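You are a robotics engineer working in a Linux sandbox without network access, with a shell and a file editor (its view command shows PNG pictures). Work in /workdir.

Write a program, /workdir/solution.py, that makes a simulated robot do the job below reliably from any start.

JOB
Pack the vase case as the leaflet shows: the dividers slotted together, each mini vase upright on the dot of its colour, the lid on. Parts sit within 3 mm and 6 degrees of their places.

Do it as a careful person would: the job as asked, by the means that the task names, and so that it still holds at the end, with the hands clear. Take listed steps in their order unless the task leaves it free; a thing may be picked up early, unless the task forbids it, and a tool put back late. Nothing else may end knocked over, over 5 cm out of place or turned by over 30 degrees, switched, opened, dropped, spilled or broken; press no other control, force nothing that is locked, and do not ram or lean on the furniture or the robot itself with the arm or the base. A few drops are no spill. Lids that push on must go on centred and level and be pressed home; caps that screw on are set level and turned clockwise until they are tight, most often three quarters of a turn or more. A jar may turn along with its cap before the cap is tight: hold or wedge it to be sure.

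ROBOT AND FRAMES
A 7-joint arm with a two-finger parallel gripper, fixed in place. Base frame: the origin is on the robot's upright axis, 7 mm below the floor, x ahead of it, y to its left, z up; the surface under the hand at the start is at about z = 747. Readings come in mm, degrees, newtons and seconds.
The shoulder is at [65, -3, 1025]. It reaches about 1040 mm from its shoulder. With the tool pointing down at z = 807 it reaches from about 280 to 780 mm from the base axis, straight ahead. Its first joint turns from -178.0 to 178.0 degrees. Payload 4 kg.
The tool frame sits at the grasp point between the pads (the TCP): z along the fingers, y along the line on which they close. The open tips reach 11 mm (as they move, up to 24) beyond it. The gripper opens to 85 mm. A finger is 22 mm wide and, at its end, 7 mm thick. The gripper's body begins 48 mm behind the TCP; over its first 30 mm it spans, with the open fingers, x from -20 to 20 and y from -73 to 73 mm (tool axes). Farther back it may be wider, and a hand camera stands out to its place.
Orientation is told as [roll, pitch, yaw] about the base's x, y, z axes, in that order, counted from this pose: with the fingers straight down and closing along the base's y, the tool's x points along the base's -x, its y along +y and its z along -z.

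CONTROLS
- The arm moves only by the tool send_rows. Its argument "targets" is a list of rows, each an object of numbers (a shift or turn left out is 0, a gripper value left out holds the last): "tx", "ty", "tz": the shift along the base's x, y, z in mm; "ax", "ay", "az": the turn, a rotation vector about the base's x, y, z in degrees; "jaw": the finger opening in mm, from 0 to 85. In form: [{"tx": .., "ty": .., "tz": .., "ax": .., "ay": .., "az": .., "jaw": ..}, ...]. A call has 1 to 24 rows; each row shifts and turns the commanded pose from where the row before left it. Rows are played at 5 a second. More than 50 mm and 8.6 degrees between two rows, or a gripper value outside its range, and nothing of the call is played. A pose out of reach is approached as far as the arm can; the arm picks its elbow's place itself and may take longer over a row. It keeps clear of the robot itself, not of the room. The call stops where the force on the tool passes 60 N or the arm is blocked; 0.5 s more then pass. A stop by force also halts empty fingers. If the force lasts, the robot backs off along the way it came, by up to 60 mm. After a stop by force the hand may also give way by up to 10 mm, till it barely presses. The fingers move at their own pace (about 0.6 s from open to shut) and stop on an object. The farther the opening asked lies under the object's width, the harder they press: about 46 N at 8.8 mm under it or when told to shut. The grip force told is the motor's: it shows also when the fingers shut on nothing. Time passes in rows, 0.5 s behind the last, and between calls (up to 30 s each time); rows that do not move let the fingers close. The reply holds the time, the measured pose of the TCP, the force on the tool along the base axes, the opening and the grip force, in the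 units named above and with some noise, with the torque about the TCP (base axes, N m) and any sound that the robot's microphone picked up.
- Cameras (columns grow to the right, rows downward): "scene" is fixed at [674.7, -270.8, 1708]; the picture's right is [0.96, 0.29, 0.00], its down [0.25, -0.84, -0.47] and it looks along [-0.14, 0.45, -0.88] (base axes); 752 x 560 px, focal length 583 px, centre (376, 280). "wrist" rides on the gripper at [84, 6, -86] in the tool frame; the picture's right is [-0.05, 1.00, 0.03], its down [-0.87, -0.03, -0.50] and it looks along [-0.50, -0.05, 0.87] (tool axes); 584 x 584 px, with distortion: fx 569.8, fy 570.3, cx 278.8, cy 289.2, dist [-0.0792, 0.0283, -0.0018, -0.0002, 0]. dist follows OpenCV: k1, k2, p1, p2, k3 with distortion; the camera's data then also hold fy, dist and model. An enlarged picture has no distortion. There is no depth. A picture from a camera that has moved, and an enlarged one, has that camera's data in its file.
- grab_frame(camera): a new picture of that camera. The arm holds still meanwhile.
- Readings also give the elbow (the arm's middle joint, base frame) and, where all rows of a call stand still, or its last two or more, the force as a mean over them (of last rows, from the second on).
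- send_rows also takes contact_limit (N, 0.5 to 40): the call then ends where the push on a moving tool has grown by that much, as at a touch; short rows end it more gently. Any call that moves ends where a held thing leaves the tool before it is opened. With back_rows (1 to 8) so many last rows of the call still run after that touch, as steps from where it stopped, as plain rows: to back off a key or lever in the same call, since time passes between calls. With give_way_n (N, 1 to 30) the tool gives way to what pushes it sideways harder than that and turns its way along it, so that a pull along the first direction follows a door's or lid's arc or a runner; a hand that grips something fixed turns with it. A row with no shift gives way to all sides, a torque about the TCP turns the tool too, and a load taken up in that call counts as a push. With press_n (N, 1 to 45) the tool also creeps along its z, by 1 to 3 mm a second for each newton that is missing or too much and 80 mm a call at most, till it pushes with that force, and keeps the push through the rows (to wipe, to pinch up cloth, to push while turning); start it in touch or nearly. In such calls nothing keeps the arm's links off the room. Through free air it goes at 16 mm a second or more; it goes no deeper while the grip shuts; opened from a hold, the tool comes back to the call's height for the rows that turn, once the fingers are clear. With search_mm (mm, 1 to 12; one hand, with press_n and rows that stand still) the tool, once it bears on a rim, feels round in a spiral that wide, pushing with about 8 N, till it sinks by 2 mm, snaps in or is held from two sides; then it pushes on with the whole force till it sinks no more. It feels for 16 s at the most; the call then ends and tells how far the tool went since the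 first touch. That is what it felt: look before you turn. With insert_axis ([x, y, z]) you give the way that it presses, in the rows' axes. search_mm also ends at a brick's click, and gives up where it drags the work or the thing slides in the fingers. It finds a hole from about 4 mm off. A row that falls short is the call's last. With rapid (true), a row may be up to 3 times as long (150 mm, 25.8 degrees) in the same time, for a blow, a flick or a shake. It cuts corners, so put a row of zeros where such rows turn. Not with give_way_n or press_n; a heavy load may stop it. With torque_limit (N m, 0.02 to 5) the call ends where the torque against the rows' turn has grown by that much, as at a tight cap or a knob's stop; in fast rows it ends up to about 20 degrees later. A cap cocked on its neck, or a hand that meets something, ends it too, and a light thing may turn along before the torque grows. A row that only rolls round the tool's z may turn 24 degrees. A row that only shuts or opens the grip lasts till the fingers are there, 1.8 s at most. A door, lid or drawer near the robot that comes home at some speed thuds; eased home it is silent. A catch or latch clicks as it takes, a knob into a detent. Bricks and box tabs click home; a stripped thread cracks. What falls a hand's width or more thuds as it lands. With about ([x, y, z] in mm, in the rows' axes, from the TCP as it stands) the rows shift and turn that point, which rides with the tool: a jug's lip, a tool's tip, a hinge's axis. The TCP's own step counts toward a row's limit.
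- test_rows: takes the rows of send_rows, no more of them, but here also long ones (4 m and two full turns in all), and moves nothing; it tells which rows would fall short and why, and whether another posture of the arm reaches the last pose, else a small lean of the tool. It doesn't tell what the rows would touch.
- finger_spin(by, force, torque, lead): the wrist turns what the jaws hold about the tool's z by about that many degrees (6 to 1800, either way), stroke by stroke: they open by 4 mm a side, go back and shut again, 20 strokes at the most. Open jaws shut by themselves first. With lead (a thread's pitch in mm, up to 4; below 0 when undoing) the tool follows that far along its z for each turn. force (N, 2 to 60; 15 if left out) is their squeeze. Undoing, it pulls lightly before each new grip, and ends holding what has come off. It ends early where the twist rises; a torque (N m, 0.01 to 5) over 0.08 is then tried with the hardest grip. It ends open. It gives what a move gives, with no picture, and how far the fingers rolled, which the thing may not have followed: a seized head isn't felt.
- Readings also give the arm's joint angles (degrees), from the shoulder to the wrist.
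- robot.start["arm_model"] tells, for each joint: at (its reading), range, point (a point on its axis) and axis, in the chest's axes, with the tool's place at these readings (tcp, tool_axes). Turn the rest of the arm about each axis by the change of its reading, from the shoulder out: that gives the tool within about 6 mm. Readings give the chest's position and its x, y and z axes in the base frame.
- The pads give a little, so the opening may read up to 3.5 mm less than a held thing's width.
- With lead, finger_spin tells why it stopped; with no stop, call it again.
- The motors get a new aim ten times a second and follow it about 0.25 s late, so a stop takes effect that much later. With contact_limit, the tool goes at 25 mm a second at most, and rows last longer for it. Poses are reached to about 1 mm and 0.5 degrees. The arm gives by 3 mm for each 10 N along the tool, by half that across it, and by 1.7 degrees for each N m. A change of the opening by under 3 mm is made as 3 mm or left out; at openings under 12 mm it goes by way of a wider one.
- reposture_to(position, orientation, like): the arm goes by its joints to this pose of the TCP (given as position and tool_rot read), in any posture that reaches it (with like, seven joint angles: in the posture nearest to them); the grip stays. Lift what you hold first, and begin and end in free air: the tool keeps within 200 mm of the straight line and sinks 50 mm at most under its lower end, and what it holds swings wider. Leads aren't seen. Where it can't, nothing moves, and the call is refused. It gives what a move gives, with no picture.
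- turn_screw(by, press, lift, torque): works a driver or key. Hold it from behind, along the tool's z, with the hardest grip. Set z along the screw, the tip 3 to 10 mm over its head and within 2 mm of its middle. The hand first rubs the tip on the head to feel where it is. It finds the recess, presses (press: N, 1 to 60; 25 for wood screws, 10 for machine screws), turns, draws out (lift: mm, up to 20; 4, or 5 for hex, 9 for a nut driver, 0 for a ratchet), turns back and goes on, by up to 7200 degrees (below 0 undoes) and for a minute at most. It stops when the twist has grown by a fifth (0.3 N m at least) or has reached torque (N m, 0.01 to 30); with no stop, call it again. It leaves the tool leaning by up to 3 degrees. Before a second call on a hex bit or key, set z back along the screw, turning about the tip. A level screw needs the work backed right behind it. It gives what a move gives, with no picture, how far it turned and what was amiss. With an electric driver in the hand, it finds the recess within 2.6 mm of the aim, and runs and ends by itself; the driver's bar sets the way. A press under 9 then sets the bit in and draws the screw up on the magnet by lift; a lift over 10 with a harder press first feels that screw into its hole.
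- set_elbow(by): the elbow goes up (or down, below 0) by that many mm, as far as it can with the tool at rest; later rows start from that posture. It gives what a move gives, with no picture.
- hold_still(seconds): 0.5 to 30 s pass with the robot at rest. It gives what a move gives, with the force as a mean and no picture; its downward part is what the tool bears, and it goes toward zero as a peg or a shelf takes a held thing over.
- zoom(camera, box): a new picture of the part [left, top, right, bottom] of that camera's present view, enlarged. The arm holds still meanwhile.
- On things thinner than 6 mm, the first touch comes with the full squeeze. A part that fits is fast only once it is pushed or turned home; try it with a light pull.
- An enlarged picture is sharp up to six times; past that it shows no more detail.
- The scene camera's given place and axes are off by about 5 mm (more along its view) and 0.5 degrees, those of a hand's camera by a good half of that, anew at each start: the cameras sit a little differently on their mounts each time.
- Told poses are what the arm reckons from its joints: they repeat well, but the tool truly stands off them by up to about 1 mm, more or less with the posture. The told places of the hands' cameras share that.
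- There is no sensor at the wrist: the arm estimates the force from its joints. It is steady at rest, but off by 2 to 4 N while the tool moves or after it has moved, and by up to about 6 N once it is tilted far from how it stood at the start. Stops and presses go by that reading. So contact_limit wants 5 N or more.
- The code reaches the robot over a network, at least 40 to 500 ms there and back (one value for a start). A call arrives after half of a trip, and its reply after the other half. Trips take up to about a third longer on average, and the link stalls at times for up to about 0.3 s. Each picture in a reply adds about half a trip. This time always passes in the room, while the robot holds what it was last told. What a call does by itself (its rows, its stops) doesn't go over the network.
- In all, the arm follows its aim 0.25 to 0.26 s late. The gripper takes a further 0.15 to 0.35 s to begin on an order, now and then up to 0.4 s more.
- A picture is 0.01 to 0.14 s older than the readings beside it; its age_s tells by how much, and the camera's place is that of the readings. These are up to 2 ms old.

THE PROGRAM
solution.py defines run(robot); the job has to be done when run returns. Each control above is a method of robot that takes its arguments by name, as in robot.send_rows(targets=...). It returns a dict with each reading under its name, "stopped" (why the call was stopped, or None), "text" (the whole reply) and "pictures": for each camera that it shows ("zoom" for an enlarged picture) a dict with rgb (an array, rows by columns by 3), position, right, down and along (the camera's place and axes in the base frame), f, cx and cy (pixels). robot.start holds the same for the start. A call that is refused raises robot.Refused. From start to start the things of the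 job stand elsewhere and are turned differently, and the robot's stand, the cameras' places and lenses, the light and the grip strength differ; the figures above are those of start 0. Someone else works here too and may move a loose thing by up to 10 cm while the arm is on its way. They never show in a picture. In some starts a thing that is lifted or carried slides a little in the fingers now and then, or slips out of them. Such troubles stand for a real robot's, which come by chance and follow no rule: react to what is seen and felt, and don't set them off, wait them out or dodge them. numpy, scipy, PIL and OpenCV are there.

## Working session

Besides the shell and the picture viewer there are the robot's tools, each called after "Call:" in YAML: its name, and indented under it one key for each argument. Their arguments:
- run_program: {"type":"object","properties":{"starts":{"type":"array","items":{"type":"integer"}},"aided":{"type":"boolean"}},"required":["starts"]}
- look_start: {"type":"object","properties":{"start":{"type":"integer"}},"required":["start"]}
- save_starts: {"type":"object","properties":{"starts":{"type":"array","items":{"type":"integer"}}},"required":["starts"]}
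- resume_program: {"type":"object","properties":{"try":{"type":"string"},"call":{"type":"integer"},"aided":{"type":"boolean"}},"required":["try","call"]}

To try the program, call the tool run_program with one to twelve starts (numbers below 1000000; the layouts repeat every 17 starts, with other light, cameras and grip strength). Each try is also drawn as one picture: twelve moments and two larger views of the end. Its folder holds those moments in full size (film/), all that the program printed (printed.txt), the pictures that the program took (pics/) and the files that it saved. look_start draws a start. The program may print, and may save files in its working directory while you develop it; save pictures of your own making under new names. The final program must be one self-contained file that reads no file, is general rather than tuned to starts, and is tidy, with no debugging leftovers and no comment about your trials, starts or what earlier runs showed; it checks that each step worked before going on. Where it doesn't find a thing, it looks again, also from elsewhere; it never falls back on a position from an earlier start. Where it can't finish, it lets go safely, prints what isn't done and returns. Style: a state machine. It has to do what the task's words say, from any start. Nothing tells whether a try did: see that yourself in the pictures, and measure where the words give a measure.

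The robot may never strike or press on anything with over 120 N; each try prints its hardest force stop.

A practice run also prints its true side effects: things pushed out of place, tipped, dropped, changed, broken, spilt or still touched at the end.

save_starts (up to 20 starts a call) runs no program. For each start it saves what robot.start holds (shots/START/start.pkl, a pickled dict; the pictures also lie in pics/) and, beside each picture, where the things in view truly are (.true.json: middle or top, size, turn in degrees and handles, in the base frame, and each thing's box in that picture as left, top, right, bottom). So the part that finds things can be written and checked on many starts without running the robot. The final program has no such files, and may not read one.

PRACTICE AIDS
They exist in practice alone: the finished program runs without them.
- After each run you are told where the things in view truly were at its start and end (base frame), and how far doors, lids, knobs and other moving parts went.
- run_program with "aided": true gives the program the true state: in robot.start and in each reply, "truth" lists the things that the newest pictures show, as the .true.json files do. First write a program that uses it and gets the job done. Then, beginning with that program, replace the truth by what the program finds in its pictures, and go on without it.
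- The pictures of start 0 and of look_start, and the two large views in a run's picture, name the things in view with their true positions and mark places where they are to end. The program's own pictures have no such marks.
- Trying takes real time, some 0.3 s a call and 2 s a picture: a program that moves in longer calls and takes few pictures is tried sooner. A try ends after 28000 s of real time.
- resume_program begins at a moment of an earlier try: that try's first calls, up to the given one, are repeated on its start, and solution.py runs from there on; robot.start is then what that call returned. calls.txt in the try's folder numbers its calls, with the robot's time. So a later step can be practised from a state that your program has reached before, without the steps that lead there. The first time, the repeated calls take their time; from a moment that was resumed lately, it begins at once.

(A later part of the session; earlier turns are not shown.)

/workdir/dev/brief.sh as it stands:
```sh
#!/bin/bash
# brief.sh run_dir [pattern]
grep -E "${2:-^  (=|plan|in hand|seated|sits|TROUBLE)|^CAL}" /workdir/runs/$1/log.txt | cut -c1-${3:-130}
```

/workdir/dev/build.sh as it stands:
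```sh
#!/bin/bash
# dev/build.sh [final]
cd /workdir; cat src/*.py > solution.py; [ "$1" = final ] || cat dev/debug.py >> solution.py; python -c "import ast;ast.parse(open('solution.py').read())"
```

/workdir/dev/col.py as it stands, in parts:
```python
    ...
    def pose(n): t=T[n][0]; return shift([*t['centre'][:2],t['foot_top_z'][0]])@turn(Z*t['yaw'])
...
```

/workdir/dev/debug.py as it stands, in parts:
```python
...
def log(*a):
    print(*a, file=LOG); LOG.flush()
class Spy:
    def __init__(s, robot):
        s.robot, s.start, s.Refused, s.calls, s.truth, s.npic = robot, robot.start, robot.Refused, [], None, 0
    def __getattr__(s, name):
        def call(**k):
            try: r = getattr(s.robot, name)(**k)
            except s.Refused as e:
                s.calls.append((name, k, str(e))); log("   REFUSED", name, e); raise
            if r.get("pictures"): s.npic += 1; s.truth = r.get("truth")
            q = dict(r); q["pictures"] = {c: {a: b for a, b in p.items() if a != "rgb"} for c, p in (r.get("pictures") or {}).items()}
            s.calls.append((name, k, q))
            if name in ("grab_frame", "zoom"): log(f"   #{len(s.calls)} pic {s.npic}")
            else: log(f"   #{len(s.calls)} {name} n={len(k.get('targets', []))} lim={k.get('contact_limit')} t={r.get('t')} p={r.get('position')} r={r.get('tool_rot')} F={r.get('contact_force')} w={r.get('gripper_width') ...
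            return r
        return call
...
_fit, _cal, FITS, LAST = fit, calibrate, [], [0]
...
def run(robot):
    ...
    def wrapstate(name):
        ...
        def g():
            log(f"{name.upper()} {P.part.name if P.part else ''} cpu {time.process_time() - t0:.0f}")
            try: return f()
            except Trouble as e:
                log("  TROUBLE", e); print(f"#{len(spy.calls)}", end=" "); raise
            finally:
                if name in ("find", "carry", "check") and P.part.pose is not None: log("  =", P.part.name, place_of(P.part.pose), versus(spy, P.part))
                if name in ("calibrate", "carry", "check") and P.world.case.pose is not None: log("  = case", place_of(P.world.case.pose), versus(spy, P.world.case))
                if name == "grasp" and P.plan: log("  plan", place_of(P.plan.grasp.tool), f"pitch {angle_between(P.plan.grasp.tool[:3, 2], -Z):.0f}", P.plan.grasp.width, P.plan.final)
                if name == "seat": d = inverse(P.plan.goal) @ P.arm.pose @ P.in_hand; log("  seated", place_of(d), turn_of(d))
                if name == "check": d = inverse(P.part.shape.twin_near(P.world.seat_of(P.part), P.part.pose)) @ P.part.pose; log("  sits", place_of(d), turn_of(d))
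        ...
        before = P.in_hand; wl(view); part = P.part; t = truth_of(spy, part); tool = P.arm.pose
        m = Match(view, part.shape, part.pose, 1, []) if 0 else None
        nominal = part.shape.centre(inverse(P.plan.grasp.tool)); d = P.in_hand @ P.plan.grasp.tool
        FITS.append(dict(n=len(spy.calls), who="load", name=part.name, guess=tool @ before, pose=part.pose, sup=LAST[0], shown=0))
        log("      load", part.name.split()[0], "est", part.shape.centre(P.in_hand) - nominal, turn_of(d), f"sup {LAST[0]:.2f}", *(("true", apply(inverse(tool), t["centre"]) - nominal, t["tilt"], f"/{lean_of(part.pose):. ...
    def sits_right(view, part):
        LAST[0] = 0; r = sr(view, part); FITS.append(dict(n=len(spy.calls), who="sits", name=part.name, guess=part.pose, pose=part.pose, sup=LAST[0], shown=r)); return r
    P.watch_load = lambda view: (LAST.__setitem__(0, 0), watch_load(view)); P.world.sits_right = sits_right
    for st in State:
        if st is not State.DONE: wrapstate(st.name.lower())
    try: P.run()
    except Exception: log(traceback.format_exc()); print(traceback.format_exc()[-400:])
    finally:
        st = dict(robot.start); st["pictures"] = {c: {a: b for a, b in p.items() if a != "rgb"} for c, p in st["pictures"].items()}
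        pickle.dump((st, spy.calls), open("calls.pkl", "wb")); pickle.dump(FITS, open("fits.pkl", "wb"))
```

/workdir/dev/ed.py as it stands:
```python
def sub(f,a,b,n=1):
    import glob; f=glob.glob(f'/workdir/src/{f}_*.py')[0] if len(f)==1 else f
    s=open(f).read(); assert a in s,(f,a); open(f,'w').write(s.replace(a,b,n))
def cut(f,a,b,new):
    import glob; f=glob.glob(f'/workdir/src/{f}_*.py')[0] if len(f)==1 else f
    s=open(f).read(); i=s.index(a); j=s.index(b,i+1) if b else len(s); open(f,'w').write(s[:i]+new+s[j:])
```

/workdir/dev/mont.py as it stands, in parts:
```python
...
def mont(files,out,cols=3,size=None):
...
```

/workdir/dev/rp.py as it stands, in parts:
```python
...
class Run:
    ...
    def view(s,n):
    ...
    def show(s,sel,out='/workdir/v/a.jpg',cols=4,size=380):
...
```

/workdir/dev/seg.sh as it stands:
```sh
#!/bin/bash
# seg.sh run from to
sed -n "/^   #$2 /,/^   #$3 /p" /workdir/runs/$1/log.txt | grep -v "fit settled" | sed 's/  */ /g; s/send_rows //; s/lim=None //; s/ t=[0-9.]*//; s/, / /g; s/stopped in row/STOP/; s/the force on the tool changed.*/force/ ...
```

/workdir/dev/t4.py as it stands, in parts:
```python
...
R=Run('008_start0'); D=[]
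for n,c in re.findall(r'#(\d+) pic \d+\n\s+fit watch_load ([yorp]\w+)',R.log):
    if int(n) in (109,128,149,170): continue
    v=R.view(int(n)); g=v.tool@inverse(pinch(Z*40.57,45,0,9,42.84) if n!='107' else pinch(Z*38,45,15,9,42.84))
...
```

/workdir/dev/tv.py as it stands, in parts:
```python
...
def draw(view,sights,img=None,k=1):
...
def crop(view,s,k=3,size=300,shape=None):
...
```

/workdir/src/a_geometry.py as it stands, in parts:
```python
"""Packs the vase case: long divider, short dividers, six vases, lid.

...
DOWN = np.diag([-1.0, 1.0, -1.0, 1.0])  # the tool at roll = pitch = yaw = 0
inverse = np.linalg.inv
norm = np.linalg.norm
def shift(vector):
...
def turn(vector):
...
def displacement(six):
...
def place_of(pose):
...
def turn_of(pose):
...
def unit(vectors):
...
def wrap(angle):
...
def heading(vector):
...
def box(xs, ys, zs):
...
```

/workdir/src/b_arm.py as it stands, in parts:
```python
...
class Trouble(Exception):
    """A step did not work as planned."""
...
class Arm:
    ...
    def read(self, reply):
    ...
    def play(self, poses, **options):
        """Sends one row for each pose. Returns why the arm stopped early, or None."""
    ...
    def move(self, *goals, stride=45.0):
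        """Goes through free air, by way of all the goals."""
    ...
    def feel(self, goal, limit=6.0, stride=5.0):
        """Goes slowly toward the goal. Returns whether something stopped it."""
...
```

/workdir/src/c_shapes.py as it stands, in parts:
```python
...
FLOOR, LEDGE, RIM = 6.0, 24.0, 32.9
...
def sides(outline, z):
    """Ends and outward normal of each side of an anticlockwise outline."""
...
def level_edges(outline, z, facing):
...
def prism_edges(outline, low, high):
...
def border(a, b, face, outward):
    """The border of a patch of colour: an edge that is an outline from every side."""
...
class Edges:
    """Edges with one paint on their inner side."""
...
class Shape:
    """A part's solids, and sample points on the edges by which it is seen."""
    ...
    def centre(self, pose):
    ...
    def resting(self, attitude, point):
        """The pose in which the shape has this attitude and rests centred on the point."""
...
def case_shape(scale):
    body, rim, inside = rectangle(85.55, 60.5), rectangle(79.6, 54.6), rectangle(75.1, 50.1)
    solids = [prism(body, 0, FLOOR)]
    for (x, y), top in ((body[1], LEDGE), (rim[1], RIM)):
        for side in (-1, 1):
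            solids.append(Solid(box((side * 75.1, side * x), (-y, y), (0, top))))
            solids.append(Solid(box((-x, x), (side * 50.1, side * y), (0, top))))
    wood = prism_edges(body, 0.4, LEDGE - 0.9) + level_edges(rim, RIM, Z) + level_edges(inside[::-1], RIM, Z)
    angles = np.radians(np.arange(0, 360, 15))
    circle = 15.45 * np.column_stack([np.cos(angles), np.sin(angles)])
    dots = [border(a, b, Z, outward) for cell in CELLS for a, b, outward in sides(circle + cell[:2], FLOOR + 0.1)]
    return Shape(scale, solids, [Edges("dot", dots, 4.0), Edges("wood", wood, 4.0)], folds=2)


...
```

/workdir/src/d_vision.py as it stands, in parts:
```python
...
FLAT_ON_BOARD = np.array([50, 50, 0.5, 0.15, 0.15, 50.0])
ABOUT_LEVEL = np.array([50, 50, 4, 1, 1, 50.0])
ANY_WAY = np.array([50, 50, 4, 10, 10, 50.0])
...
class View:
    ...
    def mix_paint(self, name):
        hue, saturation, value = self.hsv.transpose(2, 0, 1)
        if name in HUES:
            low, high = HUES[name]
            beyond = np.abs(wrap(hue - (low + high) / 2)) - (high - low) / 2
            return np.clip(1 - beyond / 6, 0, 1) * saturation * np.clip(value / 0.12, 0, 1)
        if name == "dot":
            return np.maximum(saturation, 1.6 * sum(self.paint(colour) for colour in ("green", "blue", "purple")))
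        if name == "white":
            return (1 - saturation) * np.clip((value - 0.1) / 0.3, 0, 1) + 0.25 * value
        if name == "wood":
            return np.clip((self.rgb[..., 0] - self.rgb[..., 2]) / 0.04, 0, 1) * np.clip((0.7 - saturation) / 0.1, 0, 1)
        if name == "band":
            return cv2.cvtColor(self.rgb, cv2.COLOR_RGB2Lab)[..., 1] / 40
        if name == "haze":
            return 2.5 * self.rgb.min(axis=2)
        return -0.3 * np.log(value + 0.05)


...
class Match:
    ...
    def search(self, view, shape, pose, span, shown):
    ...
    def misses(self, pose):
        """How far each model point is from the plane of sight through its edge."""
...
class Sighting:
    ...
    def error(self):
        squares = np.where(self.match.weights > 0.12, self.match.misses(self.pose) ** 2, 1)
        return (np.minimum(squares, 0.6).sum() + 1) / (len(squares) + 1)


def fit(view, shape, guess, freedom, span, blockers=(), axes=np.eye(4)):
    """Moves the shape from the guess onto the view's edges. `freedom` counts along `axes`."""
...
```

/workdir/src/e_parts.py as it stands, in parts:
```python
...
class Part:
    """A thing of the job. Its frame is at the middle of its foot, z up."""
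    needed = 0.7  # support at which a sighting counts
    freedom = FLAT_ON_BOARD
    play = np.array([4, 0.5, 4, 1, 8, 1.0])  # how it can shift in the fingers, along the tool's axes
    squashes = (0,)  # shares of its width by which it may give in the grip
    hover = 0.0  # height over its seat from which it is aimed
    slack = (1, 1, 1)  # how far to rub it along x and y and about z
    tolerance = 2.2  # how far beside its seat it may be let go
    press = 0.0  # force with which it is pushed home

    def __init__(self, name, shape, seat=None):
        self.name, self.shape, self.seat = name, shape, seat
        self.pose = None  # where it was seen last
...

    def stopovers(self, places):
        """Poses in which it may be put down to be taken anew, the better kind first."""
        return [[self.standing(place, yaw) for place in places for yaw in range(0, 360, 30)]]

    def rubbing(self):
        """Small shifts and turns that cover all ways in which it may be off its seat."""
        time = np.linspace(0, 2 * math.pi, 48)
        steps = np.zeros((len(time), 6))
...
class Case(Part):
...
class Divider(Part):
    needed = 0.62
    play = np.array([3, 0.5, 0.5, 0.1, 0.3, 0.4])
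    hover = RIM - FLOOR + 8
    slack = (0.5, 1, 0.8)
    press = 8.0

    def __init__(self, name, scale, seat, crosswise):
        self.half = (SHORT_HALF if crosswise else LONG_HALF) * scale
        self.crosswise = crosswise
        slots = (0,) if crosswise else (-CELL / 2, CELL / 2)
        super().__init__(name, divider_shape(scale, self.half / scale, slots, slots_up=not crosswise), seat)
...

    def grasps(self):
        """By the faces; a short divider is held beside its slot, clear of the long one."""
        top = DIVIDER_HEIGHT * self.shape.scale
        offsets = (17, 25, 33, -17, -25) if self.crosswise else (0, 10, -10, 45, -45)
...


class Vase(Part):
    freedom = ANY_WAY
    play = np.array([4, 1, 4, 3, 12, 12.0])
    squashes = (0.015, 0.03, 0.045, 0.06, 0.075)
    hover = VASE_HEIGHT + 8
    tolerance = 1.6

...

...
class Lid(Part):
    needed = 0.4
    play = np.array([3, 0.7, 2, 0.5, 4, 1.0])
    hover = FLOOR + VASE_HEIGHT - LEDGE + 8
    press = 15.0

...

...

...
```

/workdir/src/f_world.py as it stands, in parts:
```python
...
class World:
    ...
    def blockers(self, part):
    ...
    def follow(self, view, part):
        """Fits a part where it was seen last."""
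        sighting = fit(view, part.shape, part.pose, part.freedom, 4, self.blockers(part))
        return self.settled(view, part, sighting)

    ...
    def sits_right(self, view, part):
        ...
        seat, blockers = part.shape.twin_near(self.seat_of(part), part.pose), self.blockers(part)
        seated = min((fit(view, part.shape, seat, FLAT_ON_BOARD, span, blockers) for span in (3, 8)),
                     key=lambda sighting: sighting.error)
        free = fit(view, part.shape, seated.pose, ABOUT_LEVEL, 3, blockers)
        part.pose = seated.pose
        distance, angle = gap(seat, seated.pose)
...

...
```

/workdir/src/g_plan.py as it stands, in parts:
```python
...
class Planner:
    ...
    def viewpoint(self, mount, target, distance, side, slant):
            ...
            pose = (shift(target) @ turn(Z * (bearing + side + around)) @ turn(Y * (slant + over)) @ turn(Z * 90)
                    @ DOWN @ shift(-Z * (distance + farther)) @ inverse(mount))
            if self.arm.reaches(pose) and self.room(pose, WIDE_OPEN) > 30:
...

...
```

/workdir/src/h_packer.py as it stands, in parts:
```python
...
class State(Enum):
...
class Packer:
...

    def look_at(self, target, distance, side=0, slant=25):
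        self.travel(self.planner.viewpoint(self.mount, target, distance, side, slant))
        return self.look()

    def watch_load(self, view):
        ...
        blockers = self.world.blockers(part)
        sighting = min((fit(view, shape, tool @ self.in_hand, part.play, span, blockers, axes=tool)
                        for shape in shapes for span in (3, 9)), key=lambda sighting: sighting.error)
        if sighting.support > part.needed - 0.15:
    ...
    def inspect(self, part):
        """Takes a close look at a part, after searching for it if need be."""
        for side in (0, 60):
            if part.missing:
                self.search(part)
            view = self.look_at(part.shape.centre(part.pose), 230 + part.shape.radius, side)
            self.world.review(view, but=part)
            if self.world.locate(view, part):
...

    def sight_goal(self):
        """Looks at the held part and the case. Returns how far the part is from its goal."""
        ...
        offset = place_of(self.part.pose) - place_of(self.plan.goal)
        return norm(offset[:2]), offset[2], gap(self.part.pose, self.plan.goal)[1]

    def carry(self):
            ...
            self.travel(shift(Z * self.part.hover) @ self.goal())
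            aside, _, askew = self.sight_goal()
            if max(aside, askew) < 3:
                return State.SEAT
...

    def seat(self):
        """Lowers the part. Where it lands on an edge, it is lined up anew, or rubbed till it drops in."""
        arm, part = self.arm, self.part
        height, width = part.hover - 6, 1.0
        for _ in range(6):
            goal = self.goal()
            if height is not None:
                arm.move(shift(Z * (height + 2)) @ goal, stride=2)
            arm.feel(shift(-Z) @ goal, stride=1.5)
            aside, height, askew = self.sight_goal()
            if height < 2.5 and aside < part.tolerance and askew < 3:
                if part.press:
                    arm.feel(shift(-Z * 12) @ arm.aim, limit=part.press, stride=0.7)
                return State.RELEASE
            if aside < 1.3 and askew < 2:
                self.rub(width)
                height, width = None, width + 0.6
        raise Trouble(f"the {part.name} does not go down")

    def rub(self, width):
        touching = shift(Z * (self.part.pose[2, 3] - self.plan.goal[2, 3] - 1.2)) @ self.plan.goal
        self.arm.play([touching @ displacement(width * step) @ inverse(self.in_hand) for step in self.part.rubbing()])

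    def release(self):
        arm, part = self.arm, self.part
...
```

```bash
cd /workdir/dev; ./seg.sh 010_start3 198 232 140 | grep -v "fit follow [yorpbg]"; python -c "
from rp import *
R=Run('010_start3')
ns=[n for n in R.pics if 200<n<232]
for n in ns: print(n,[(t['name'][:5],t['centre'],t['yaw'],t['tilt']) for t in R.view(n).truth if t['name'][:6] in('green ','vase c','short ','blue m')and 'leaf' not in t['name']])
mont([draw(R.view(n),[]) for n in ns[1:2]+ns[-2:]],'../v/a.jpg',3)"
```

```text
 #198 n=1 p=[832.1 13.8 800.0] r=[0.2 15.0 -168.9] F=[-1.2 0.9 1.5] w=40.5 7.2N 
 #199 n=4 p=[832.4 13.1 819.2] r=[0.2 15.0 -168.9] F=[-1.4 -0.1 -3.2] w=40.5 6.3N 
 plan [-2.43 -2.43 50.84] pitch 15 42.56940817013695 False
CARRY green vase cpu 23
 #200 n=15 p=[641.2 79.3 861.3] r=[0.0 15.1 -165.1] F=[0.0 0.1 -2.0] w=40.5 6.5N 
 #201 pic 57
 load green est [0.31 0.07 0.23] [ 0.22 -0.44 -0.14] sup 0.95 true [-0.53 -0.98 1.1 ] 0 /0.3 
 = green vase [644.67 80.16 810.33] ERR [ 0.83 -0.87 1.06] yaw 0.1 lean 0.3/0
 = case [433.84 129.6 747.87] ERR [-2.15 2.6 0.16] yaw 0.0 lean 0.0/0
SEAT green vase cpu 23
 #202 n=3 p=[640.2 79.3 857.1] r=[0.0 15.5 -165.1] F=[0.3 0.5 -1.7] w=40.5 7.0N 
 #203 n=24 lim=6.0 p=[641.2 79.3 821.2] r=[0.0 15.5 -165.1] F=[-1.1 1.1 -2.8] w=40.5 6.5N 
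 #204 n=16 lim=6.0 p=[641.2 79.7 799.7] r=[0.0 15.5 -165.1] F=[-0.2 0.9 -0.1] w=40.5 7.1N STOP 16: force
 #205 pic 58
 load green est [0.2 0.04 0.26] [ 0.1 -1.13 -0.03] sup 0.94 true [-0.96 -0.77 0.64] 0 /0.5 
 seated [-0.28 0.38 1.05] [-0.29 0.41 0. ]
RELEASE green vase cpu 23
 #206 n=1 p=[641.4 79.6 799.7] r=[0.0 15.5 -165.1] F=[-0.1 0.7 -0.3] w=40.5 6.3N 
 #207 n=1 p=[640.5 79.2 799.9] r=[0.0 15.5 -165.1] F=[0.6 0.8 -0.9] w=48.5 0.1N 
 #208 n=7 p=[628.4 75.1 847.9] r=[0.0 15.6 -165.1] F=[1.6 0.1 -2.3] w=48.5 0.0N 
FIND green vase cpu 23
 #209 n=7 p=[687.8 85.8 929.0] r=[-5.3 3.8 -169.8] F=[-1.1 -0.3 -2.9] w=48.5 0.0N 
 #210 pic 59
 #211 reposture_to n=0 p=[687.7 85.8 928.9] r=[-5.3 3.8 -169.8] F=[-1.1 -0.5 -2.7] w=48.5 0.0N 
 = green vase [643.78 80.12 747.91] ERR [ 0.78 -0.88 -0.36] yaw -0.1 lean 0.0/0
GRASP green vase cpu 23
 #212 n=6 p=[644.0 80.1 852.2] r=[-0.1 0.1 -165.2] F=[0.5 0.9 -3.0] w=59.5 0.0N 
 #213 pic 60
 #214 n=1 p=[644.2 80.1 832.4] r=[-0.1 0.1 -165.3] F=[-0.6 1.8 -3.2] w=59.5 0.1N 
 #215 n=11 lim=6.0 p=[643.8 80.3 802.0] r=[-0.2 -0.1 -164.7] F=[-0.7 0.9 -2.0] w=59.5 0.0N 
 #216 n=1 p=[644.2 80.3 802.8] r=[-0.2 0.0 -164.7] F=[-0.5 1.1 -1.9] w=40.5 6.9N 
 #217 n=4 p=[643.8 80.2 822.2] r=[-0.2 0.0 -164.7] F=[-1.0 0.2 -5.7] w=40.5 7.0N 
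 plan [ 0. 0. 54.] pitch 0 42.56940817013695 True
CARRY green vase cpu 24
 #218 n=13 p=[486.0 110.8 870.0] r=[0.3 -0.2 179.0] F=[-1.2 0.6 -1.5] w=40.5 7.0N 
 #219 pic 61
 load green est [-0.24 0.06 0.1 ] [-0.37 -0.93 0.89] sup 0.91 true [-1.02 -0.26 0.87] 1 /1.2 
 fit follow dot sup 0.72 shown 0.48 n 172 d [-1.64 0.04 -0. ] [0. 0. 0.]
 = green vase [485.3 110.41 816.04] ERR [ 0.78 -0.33 0.77] yaw -0.9 lean 1.2/1
 = case [432.74 130.8 747.9 ] ERR [-3.25 3.8 0.18] yaw 0.0 lean 0.0/0
SEAT green vase cpu 25
 #220 n=3 p=[484.7 112.4 866.1] r=[-0.1 0.9 179.8] F=[-0.7 -0.5 -1.5] w=40.5 6.6N 
 #221 n=24 lim=6.0 p=[484.8 112.0 830.1] r=[-0.1 0.8 179.8] F=[-1.0 1.8 -2.1] w=40.5 7.3N 
 #222 n=16 lim=6.0 p=[485.0 111.6 808.3] r=[-0.1 0.9 179.8] F=[-1.6 0.8 0.7] w=40.5 7.5N 
 #223 pic 62
 load green est [-0.09 -0.05 0.04] [ 0.11 -1.36 0.56] sup 0.94 true [-1.7 -0.19 0.01] 0 /0.4 
 fit follow dot sup 0.91 shown 0.24 n 86 d [-1.95 0.14 -0.02] [-0. 0. -0.]
 #224 n=3 p=[482.5 113.5 809.2] r=[0.2 1.6 179.8] F=[-0.5 0.8 -4.5] w=40.5 7.0N 
 #225 n=3 lim=6.0 p=[483.2 113.3 808.2] r=[0.1 1.6 179.8] F=[-1.1 0.7 0.1] w=40.5 7.0N 
 #226 pic 63
 load green est [ 0.48 -0.09 -0.76] [ 0.02 -1.91 0.41] sup 0.88 true [-2.12 -0.63 0.03] 0 /0.2 
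 fit follow dot sup 0.88 shown 0.25 n 91 d [ 0.7 -0.07 -0.02] [-0. 0. 0.01]
 seated [0.21 0.29 1.32] [-0.12 0.12 0.34]
RELEASE green vase cpu 25
 #227 n=1 p=[483.3 113.4 808.3] r=[0.1 1.6 179.8] F=[-1.1 0.9 -1.5] w=40.5 7.0N 
 #228 n=1 p=[483.2 113.5 807.4] r=[0.1 1.6 179.8] F=[-0.6 1.2 -3.6] w=48.5 0.1N 
 #229 n=7 p=[482.1 113.7 857.7] r=[0.1 1.6 179.8] F=[-1.3 0.8 -4.6] w=48.5 0.1N 
CHECK green vase cpu 25
 #230 n=7 p=[499.6 154.5 979.2] r=[-5.4 3.8 -158.0] F=[-1.8 1.0 -3.2] w=48.5 0.0N 
 #231 pic 64
 fit follow dot sup 0.63 shown 0.52 n 187 d [ 0.66 0.19 -0.06] [-0.01 -0. -0.01]
 fit follow dot sup 0.88 shown 0.55 n 216 d [ 0.05 -0.04 -0.09] [-0. -0.01 0.01]
 fit sits_right green sup 0.87 shown 0.74 n 106 d [-0.04 -0.09 -0.35] [ 0.05 0.05 -0.03]
 TROUBLE the green vase does not sit right
 = green vase [483.67 113.26 753.64] ERR [ 0.68 0.27 -0.64] yaw 0.1 lean 0.0/0
 = case [437.17 126.55 747.7 ] ERR [ 1.17 -0.44 -0.01] yaw 0.1 lean 0.0/0
 sits [-7.61 -0.57 -0.01] [0. 0. 0.]
RECOVER green vase cpu 26
 #232 n=1 p=[499.6 154.5 978.9] r=[-5.4 3.7 -158.1] F=[-1.5 1.0 -3.0] w=48.5 0.0N 
201 [('vase ', [436.0, 127.0, 764.0], 134.0, 0), ('short', [453.0, 109.0, 768.0], 44.0, 0), ('short', [419.0, 144.0, 768.0], -131.0, 0), ('green', [644.0, 81.0, 836.0], -120.0, 0), ('blue ', [451.0, 147.0, 781.0], 44.0, 0)]
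205 [('vase ', [436.0, 127.0, 764.0], 134.0, 0), ('short', [453.0, 109.0, 768.0], 44.0, 0), ('short', [419.0, 144.0, 768.0], -131.0, 0), ('green', [644.0, 81.0, 775.0], -120.0, 0), ('blue ', [451.0, 147.0, 781.0], 44.0, 0)]
210 [('vase ', [436.0, 127.0, 764.0], 134.0, 0), ('short', [453.0, 109.0, 768.0], 44.0, 0), ('short', [419.0, 144.0, 768.0], -131.0, 0), ('green', [643.0, 81.0, 775.0], -120.0, 0), ('blue ', [451.0, 147.0, 781.0], 44.0, 0)]
213 [('vase ', [436.0, 127.0, 764.0], 134.0, 0), ('short', [453.0, 109.0, 768.0], 44.0, 0), ('short', [419.0, 144.0, 768.0], -131.0, 0), ('green', [643.0, 81.0, 775.0], -120.0, 0), ('blue ', [451.0, 147.0, 781.0], 44.0, 0)]
219 [('vase ', [436.0, 127.0, 764.0], 134.0, 0), ('short', [453.0, 109.0, 768.0], 44.0, 0), ('short', [419.0, 144.0, 768.0], -131.0, 0), ('green', [485.0, 111.0, 842.0], -136.0, 1), ('blue ', [451.0, 147.0, 781.0], 44.0, 0)]
223 [('vase ', [436.0, 127.0, 764.0], 134.0, 0), ('short', [453.0, 109.0, 768.0], 49.0, 0), ('short', [418.0, 145.0, 768.0], -131.0, 1), ('green', [484.0, 112.0, 781.0], -136.0, 0), ('blue ', [451.0, 147.0, 781.0], 44.0, 0)]
226 [('vase ', [436.0, 127.0, 764.0], 134.0, 0), ('short', [452.0, 109.0, 768.0], 54.0, 1), ('short', [418.0, 145.0, 768.0], -131.0, 1), ('green', [482.0, 114.0, 781.0], -136.0, 0), ('blue ', [451.0, 147.0, 781.0], 44.0, 0)]
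231 [('vase ', [436.0, 127.0, 764.0], 134.0, 0), ('short', [453.0, 109.0, 768.0], 54.0, 1), ('short', [418.0, 145.0, 768.0], -131.0, 1), ('green', [483.0, 113.0, 781.0], -136.0, 0), ('blue ', [450.0, 147.0, 781.0], 44.0, 0)]
```

View /workdir/v/a.jpg

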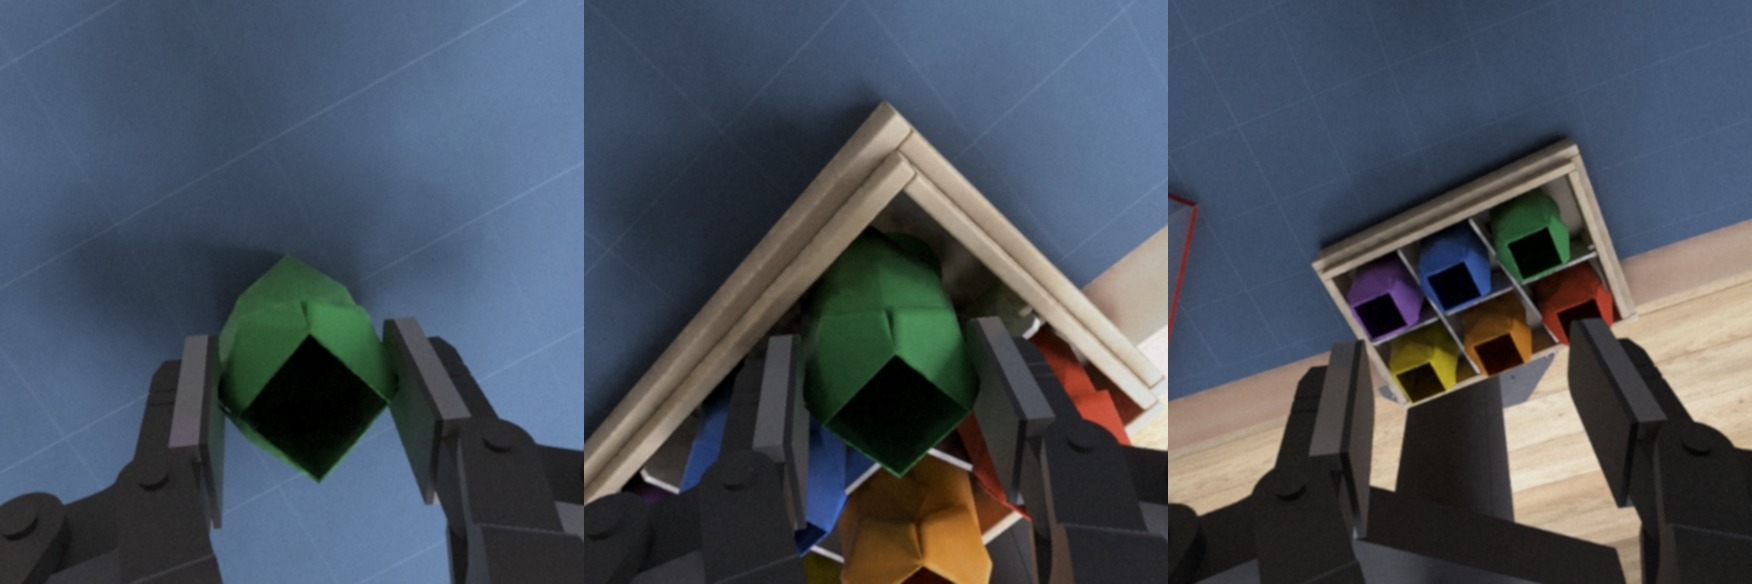

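```bash
cd /workdir/dev; cat >> rp.py <<'E'
def tname(t):
    n=t['name']; return 'case' if n=='vase case' else 'lid' if 'lid' in n else n.replace(' mini','') if ('mini' in n or 'divider' in n) else None
def truth_things(R,v,cache={}):
    out=[]
    for t in v.truth:
        n=tname(t)
        if n and t['tilt']<5:
            if (R.d,n) not in cache: cache[R.d,n]=R.shape(n)
            sh=cache[R.d,n]; out.append((n,sh,shift(t['centre'])@turn(Z*t['yaw'])@shift(-sh.middle)))
    return out
E
cat > t10.py <<'E'
from rp import *
import sys
rng=np.random.default_rng(0); bad=[]; N=0; sup=[]; E=[]
for name in sys.argv[1:]:
    R=Run(name); case=Case(R.k)
    for n in sorted({f['n'] for f in R.fits if f['name']=='case' and f['who']=='follow'}):
        v=R.view(n); T=truth_things(R,v); P=[p for nm,sh,p in T if nm=='case']
        if not P: continue
        P=P[0]; P[2,3]=R.level; B=[(s,p) for nm,sh,p in T if nm!='case' for s in sh.opaque]
        for k in range(2):
            g=P@displacement(np.r_[rng.uniform(-4,4,2),0,0,0,rng.uniform(-1,1)]); S=case.refit(v,g,B); N+=1; e=norm(place_of(S.pose)-place_of(P)); sup.append(S.support); E.append(e)
            if e>2.3 or S.support<.6: bad.append(crop(v,S,size=400)); print(name,n,place_of(inverse(P)@S.pose),round(S.support,2),round(S.shown,2))
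print(N,len(bad),np.percentile(sup,[1,10,50]),np.percentile(E,[50,90,99]))
if bad: mont(bad[:8],'../v/a.jpg',4)
E
python - <<'E'
from ed import *
sub('c','''    wood = prism_edges(body, 0.4, LEDGE - 0.9) + level_edges(rim, RIM, Z) + level_edges(inside[::-1], RIM, Z)
''','''    tops = [border(a, b, Z, outward) for outline, z in ((rim, RIM), (inside[::-1], RIM)) for a, b, outward in sides(outline, z)]
''')
sub('c','''    return Shape(scale, solids, [Edges("dot", dots, 4.0), Edges("wood", wood, 4.0)], folds=2)''',
'''    groups = [Edges("dot", dots, 4.0), Edges("wood", prism_edges(body, 0.4, LEDGE - 0.9), 3.0), Edges("light", tops, 5.0)]
    return Shape(scale, solids, groups, folds=2)''')
sub('d','''        return -0.3 * np.log(value + 0.05)''','''        return {"dark": -0.3, "light": 0.5}[name] * np.log(value + 0.05)''')
sub('d','''        squares = np.where(self.match.weights > 0.12, self.match.misses(self.pose) ** 2, 1)
        return (np.minimum(squares, 0.6).sum() + 1) / (len(squares) + 1)
''','''        """From 0, where strong edges lie all along the outline, to 1."""
        closeness = np.clip(1 - (self.match.misses(self.pose) / (0.5 + self.match.grain)) ** 2, 0, 1)
        return 1 - (np.sqrt(self.match.weights) * closeness).sum() / (len(closeness) + 3)


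def best_of(sightings):
    return min(sightings, key=lambda sighting: sighting.error)
''')
sub('h','''min((fit(view, shape, tool @ self.in_hand, part.play, span, blockers, axes=tool)
                        for shape in shapes for span in (3, 9)), key=lambda sighting: sighting.error)''','''best_of(fit(view, shape, tool @ self.in_hand, part.play, span, blockers, axes=tool)
                           for shape in shapes for span in (3, 9))''')
sub('e','''    def stopovers(self''','''    def refit(self, view, pose, blockers):
        """Fits the part near a pose, from several starts so as not to settle on a neighbouring edge."""
        return best_of(fit(view, self.shape, pose @ shift(step), self.freedom, 3.5, blockers) for step in self.restarts)

    def stopovers(self''')
sub('e',"    freedom = FLAT_ON_BOARD\n","    freedom = FLAT_ON_BOARD\n    restarts = box((0, -5, 5), (0, -5, 5), (0,))\n")
sub('f',"fit(view, part.shape, part.pose, part.freedom, 4, self.blockers(part))","part.refit(view, part.pose, self.blockers(part))")
E
time python t10.py 010_start3 010_start4 009_start0
```

```text
186 0 [0.77 0.86 0.94] [0.68 1.16 1.48]
real	0m37.040s
user	0m37.298s
sys	0m0.221s
```

```bash
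cd /workdir/dev; python - <<'E'
from ed import *
cut('h','    def seat(self):','    def release(self):','''    def seat(self):
        """Lowers the part. Where it lands on an edge, it is lined up anew and rubbed till it drops in."""
        arm, part = self.arm, self.part
        for width in (0, 1.0, 1.6, 2.2, 2.8):
            goal = self.goal()
            arm.move(shift(Z * np.clip(self.height(), 3, part.hover - 4)) @ goal, stride=2)
            arm.feel(shift(-Z) @ goal, stride=1.5)
            if self.height() > 2.5 and width:
                self.rub(width)
                arm.feel(shift(-Z) @ goal, stride=1.5)
            if self.height() > 2.5:
                arm.move(shift(Z * 4) @ arm.aim, stride=2)
            aside, askew = self.sight_goal()
            if self.height() < 3.5 and aside < part.tolerance and askew < 3.5:
                if part.press:
                    arm.feel(shift(-Z * 5) @ arm.aim, limit=part.press, stride=0.7)
                return State.RELEASE
        raise Trouble(f"the {part.name} does not go down")

    def rub(self, width):
        touching = shift(Z * (self.height() - 1.2)) @ self.plan.goal
        self.arm.play([touching @ displacement(width * step) @ inverse(self.in_hand) for step in self.part.rubbing()])

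''')
sub('h','''    def sight_goal(self):''','''    def height(self):
        """How far the held part is above its goal."""
        return (self.arm.pose @ self.in_hand)[2, 3] - self.plan.goal[2, 3]

    def sight_goal(self):''')
sub('h',"return norm(offset[:2]), offset[2], gap","return norm(offset[:2]), gap")
sub('h','''            aside, _, askew = self.sight_goal()
            if max(aside, askew) < 3:''','''            if max(self.sight_goal()) < 3:''')
sub('h','''    def look_at(self, target, distance, side=0, slant=25):
''','''    def look_at(self, target, distance, side, slant):
''')
sub('h','''        for side in (0, 60):
            if part.missing:
                self.search(part)
            view = self.look_at(part.shape.centre(part.pose), 230 + part.shape.radius, side)
''','''        for change in (0, 60):
            if part.missing:
                self.search(part)
            target = part.shape.centre(part.pose)
            side = part.best_side(heading(target - self.arm.shoulder)) + change
            view = self.look_at(target, 190 + 1.4 * part.shape.radius, side, part.best_slant)
''')
sub('g',"@ DOWN @ shift(-Z * (distance + farther)) @ inverse(mount))","@ DOWN @ shift(-Z * (distance + farther)) @ turn(X * -7) @ inverse(mount))")
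sub('e','''    def refit(self''','''    def best_side(self, bearing):
        """The side from which it shows best, counted from the far side."""
        return min((wrap(heading(self.pose[:3, 0]) + side - bearing) for side in self.good_sides), key=abs, default=0)

    def refit(self''')
sub('e',"    freedom = FLAT_ON_BOARD\n","    good_sides, best_slant = (), 18\n    freedom = FLAT_ON_BOARD\n")
sub('e',"    needed = 0.62\n","    needed = 0.62\n    good_sides, best_slant = (-120, -90, -60, 60, 90, 120), 25\n")
sub('e',"    needed = 0.4\n","    needed = 0.4\n    good_sides, best_slant = (-130, -50, 50, 130), 35\n")
sub('e',"    freedom = ANY_WAY\n","    freedom = ANY_WAY\n    restarts = [0 * X, 4 * X, -4 * X, 4 * Y, -4 * Y]\n")
sub('e','''    def grasps(self):
        """Across two''','''    def stopovers(self, places):
        lying = [self.shape.resting(turn(Z * yaw) @ turn(Y * 92) @ turn(Z * roll) @ twin, place)
                 for place in places[:2] for yaw in range(0, 360, 45) for roll in (-21, 21) for twin in self.shape.symmetries]
        return super().stopovers(places) + [[pose for pose in lying if pose[:2, 2] @ unit(pose[:2, 3]) < 0]]

    def grasps(self):
        """Across two''')
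sub('f','''        seated = min((fit(view, part.shape, seat, FLAT_ON_BOARD, span, blockers) for span in (3, 8)),
                     key=lambda sighting: sighting.error)
        free = fit(view, part.shape, seated.pose, ABOUT_LEVEL, 3, blockers)
''','''        seated = best_of(fit(view, part.shape, seat, part.seat_play, span, blockers, axes=seat) for span in (3, 8))
        free = fit(view, part.shape, seated.pose, part.seat_play + [0, 0, 4, 0, 1, 0], 3, blockers, axes=seat)
''')
sub('e',"    squashes = (0,)","    seat_play = FLAT_ON_BOARD  # how it can shift in its seat\n    squashes = (0,)")
sub('e',"    hover = RIM - FLOOR + 8","    seat_play = np.array([0.2, 1, 0.5, 2, 0.15, 50])\n    hover = RIM - FLOOR + 8")
sub('debug.py','''    for st in State:''','''    fo = P.world.follow
    def follow(view, part):
        g = part.pose; s = fo(view, part); d = inverse(g) @ s.pose; who = sys._getframe(1).f_code.co_name
        FITS.append(dict(n=len(spy.calls), who="follow", name=part.name, guess=g, pose=s.pose, sup=s.support, shown=s.shown))
        if who != "review" or s.support < part.needed: log(f"      {who} {part.name.split()[0]} sup {s.support:.2f} shown {s.shown:.2f} d {place_of(d).round(1)} {turn_of(d).round(1)}")
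        return s
    P.world.follow = follow
    for st in State:''')
sub('debug.py','''log("  TROUBLE", e); print(f"#{len(spy.calls)}", end=" "); raise''','''log(f"  TROUBLE #{len(spy.calls)} {name}:", str(e)[:90]); raise''')
sub('debug.py','''class Spy:''','''_print = print
def print(*a, **k):
    if "file" in k or not str(a[0]).split(":")[0].isupper(): _print(*[str(x)[:400] for x in a], **k)
class Spy:''')
E
./build.sh; cat > summ.py <<'E'
"""summ.py run-number: verdict from the last truth (aided) + troubles"""
import sys,glob,re,pickle,numpy as np,itertools
for d in sorted(glob.glob(f'/workdir/runs/{sys.argv[1]}_start*'),key=lambda d:int(d.split('start')[-1])):
    log=open(d+'/log.txt').read(); tr=re.findall(r'TROUBLE (#\d+) (\w+): (.*)',log)
    def short(m): return re.sub(r'the arm did not arrive: (stopped in row \d+: )?','',m).replace('the ','').replace(' vase','').replace(' divider','')[:44]
    out=[f"{g[0][0]} {k[0]}:{k[1]}"+(f" x{len(g)}" if len(g)>1 else '') for k,g in ((k,list(g)) for k,g in itertools.groupby(tr,key=lambda t:(t[1],short(t[2]))))]
    sl=[]
    for m in re.finditer(r'#(\d+) pic \d+\n\s+load (\w+) est \[(.*?)\] \[(.*?)\] sup (\S+)(?: true \[(.*?)\] (\d+) /(\S+))?',log):
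        e=np.array(m[3].split(),float); t=np.array(m[6].split(),float) if m[6] else e
        if np.abs(t).max()>2.5 or np.abs(t-e).max()>2.2 or (m[7] and abs(float(m[7])-float(m[8]))>2.5): sl.append(f"#{m[1]} {m[2]} e{e.round().astype(int)} t{t.round().astype(int)} {m[7] or ''}/{m[8] or ''}")
    print(d.split('/')[-1],'lid' if 'CHOOSE lid' in log else 'NOT DONE','CRASH' if 'Traceback' in log else '','heard:'+','.join(re.findall(r"N .*\['(\w+)",log)) if "['" in log else '','; '.join(out[:7]))
    if sl: print('      slides:','; '.join(sl[:4]),len(sl))
E
```

```text
(no output)
```

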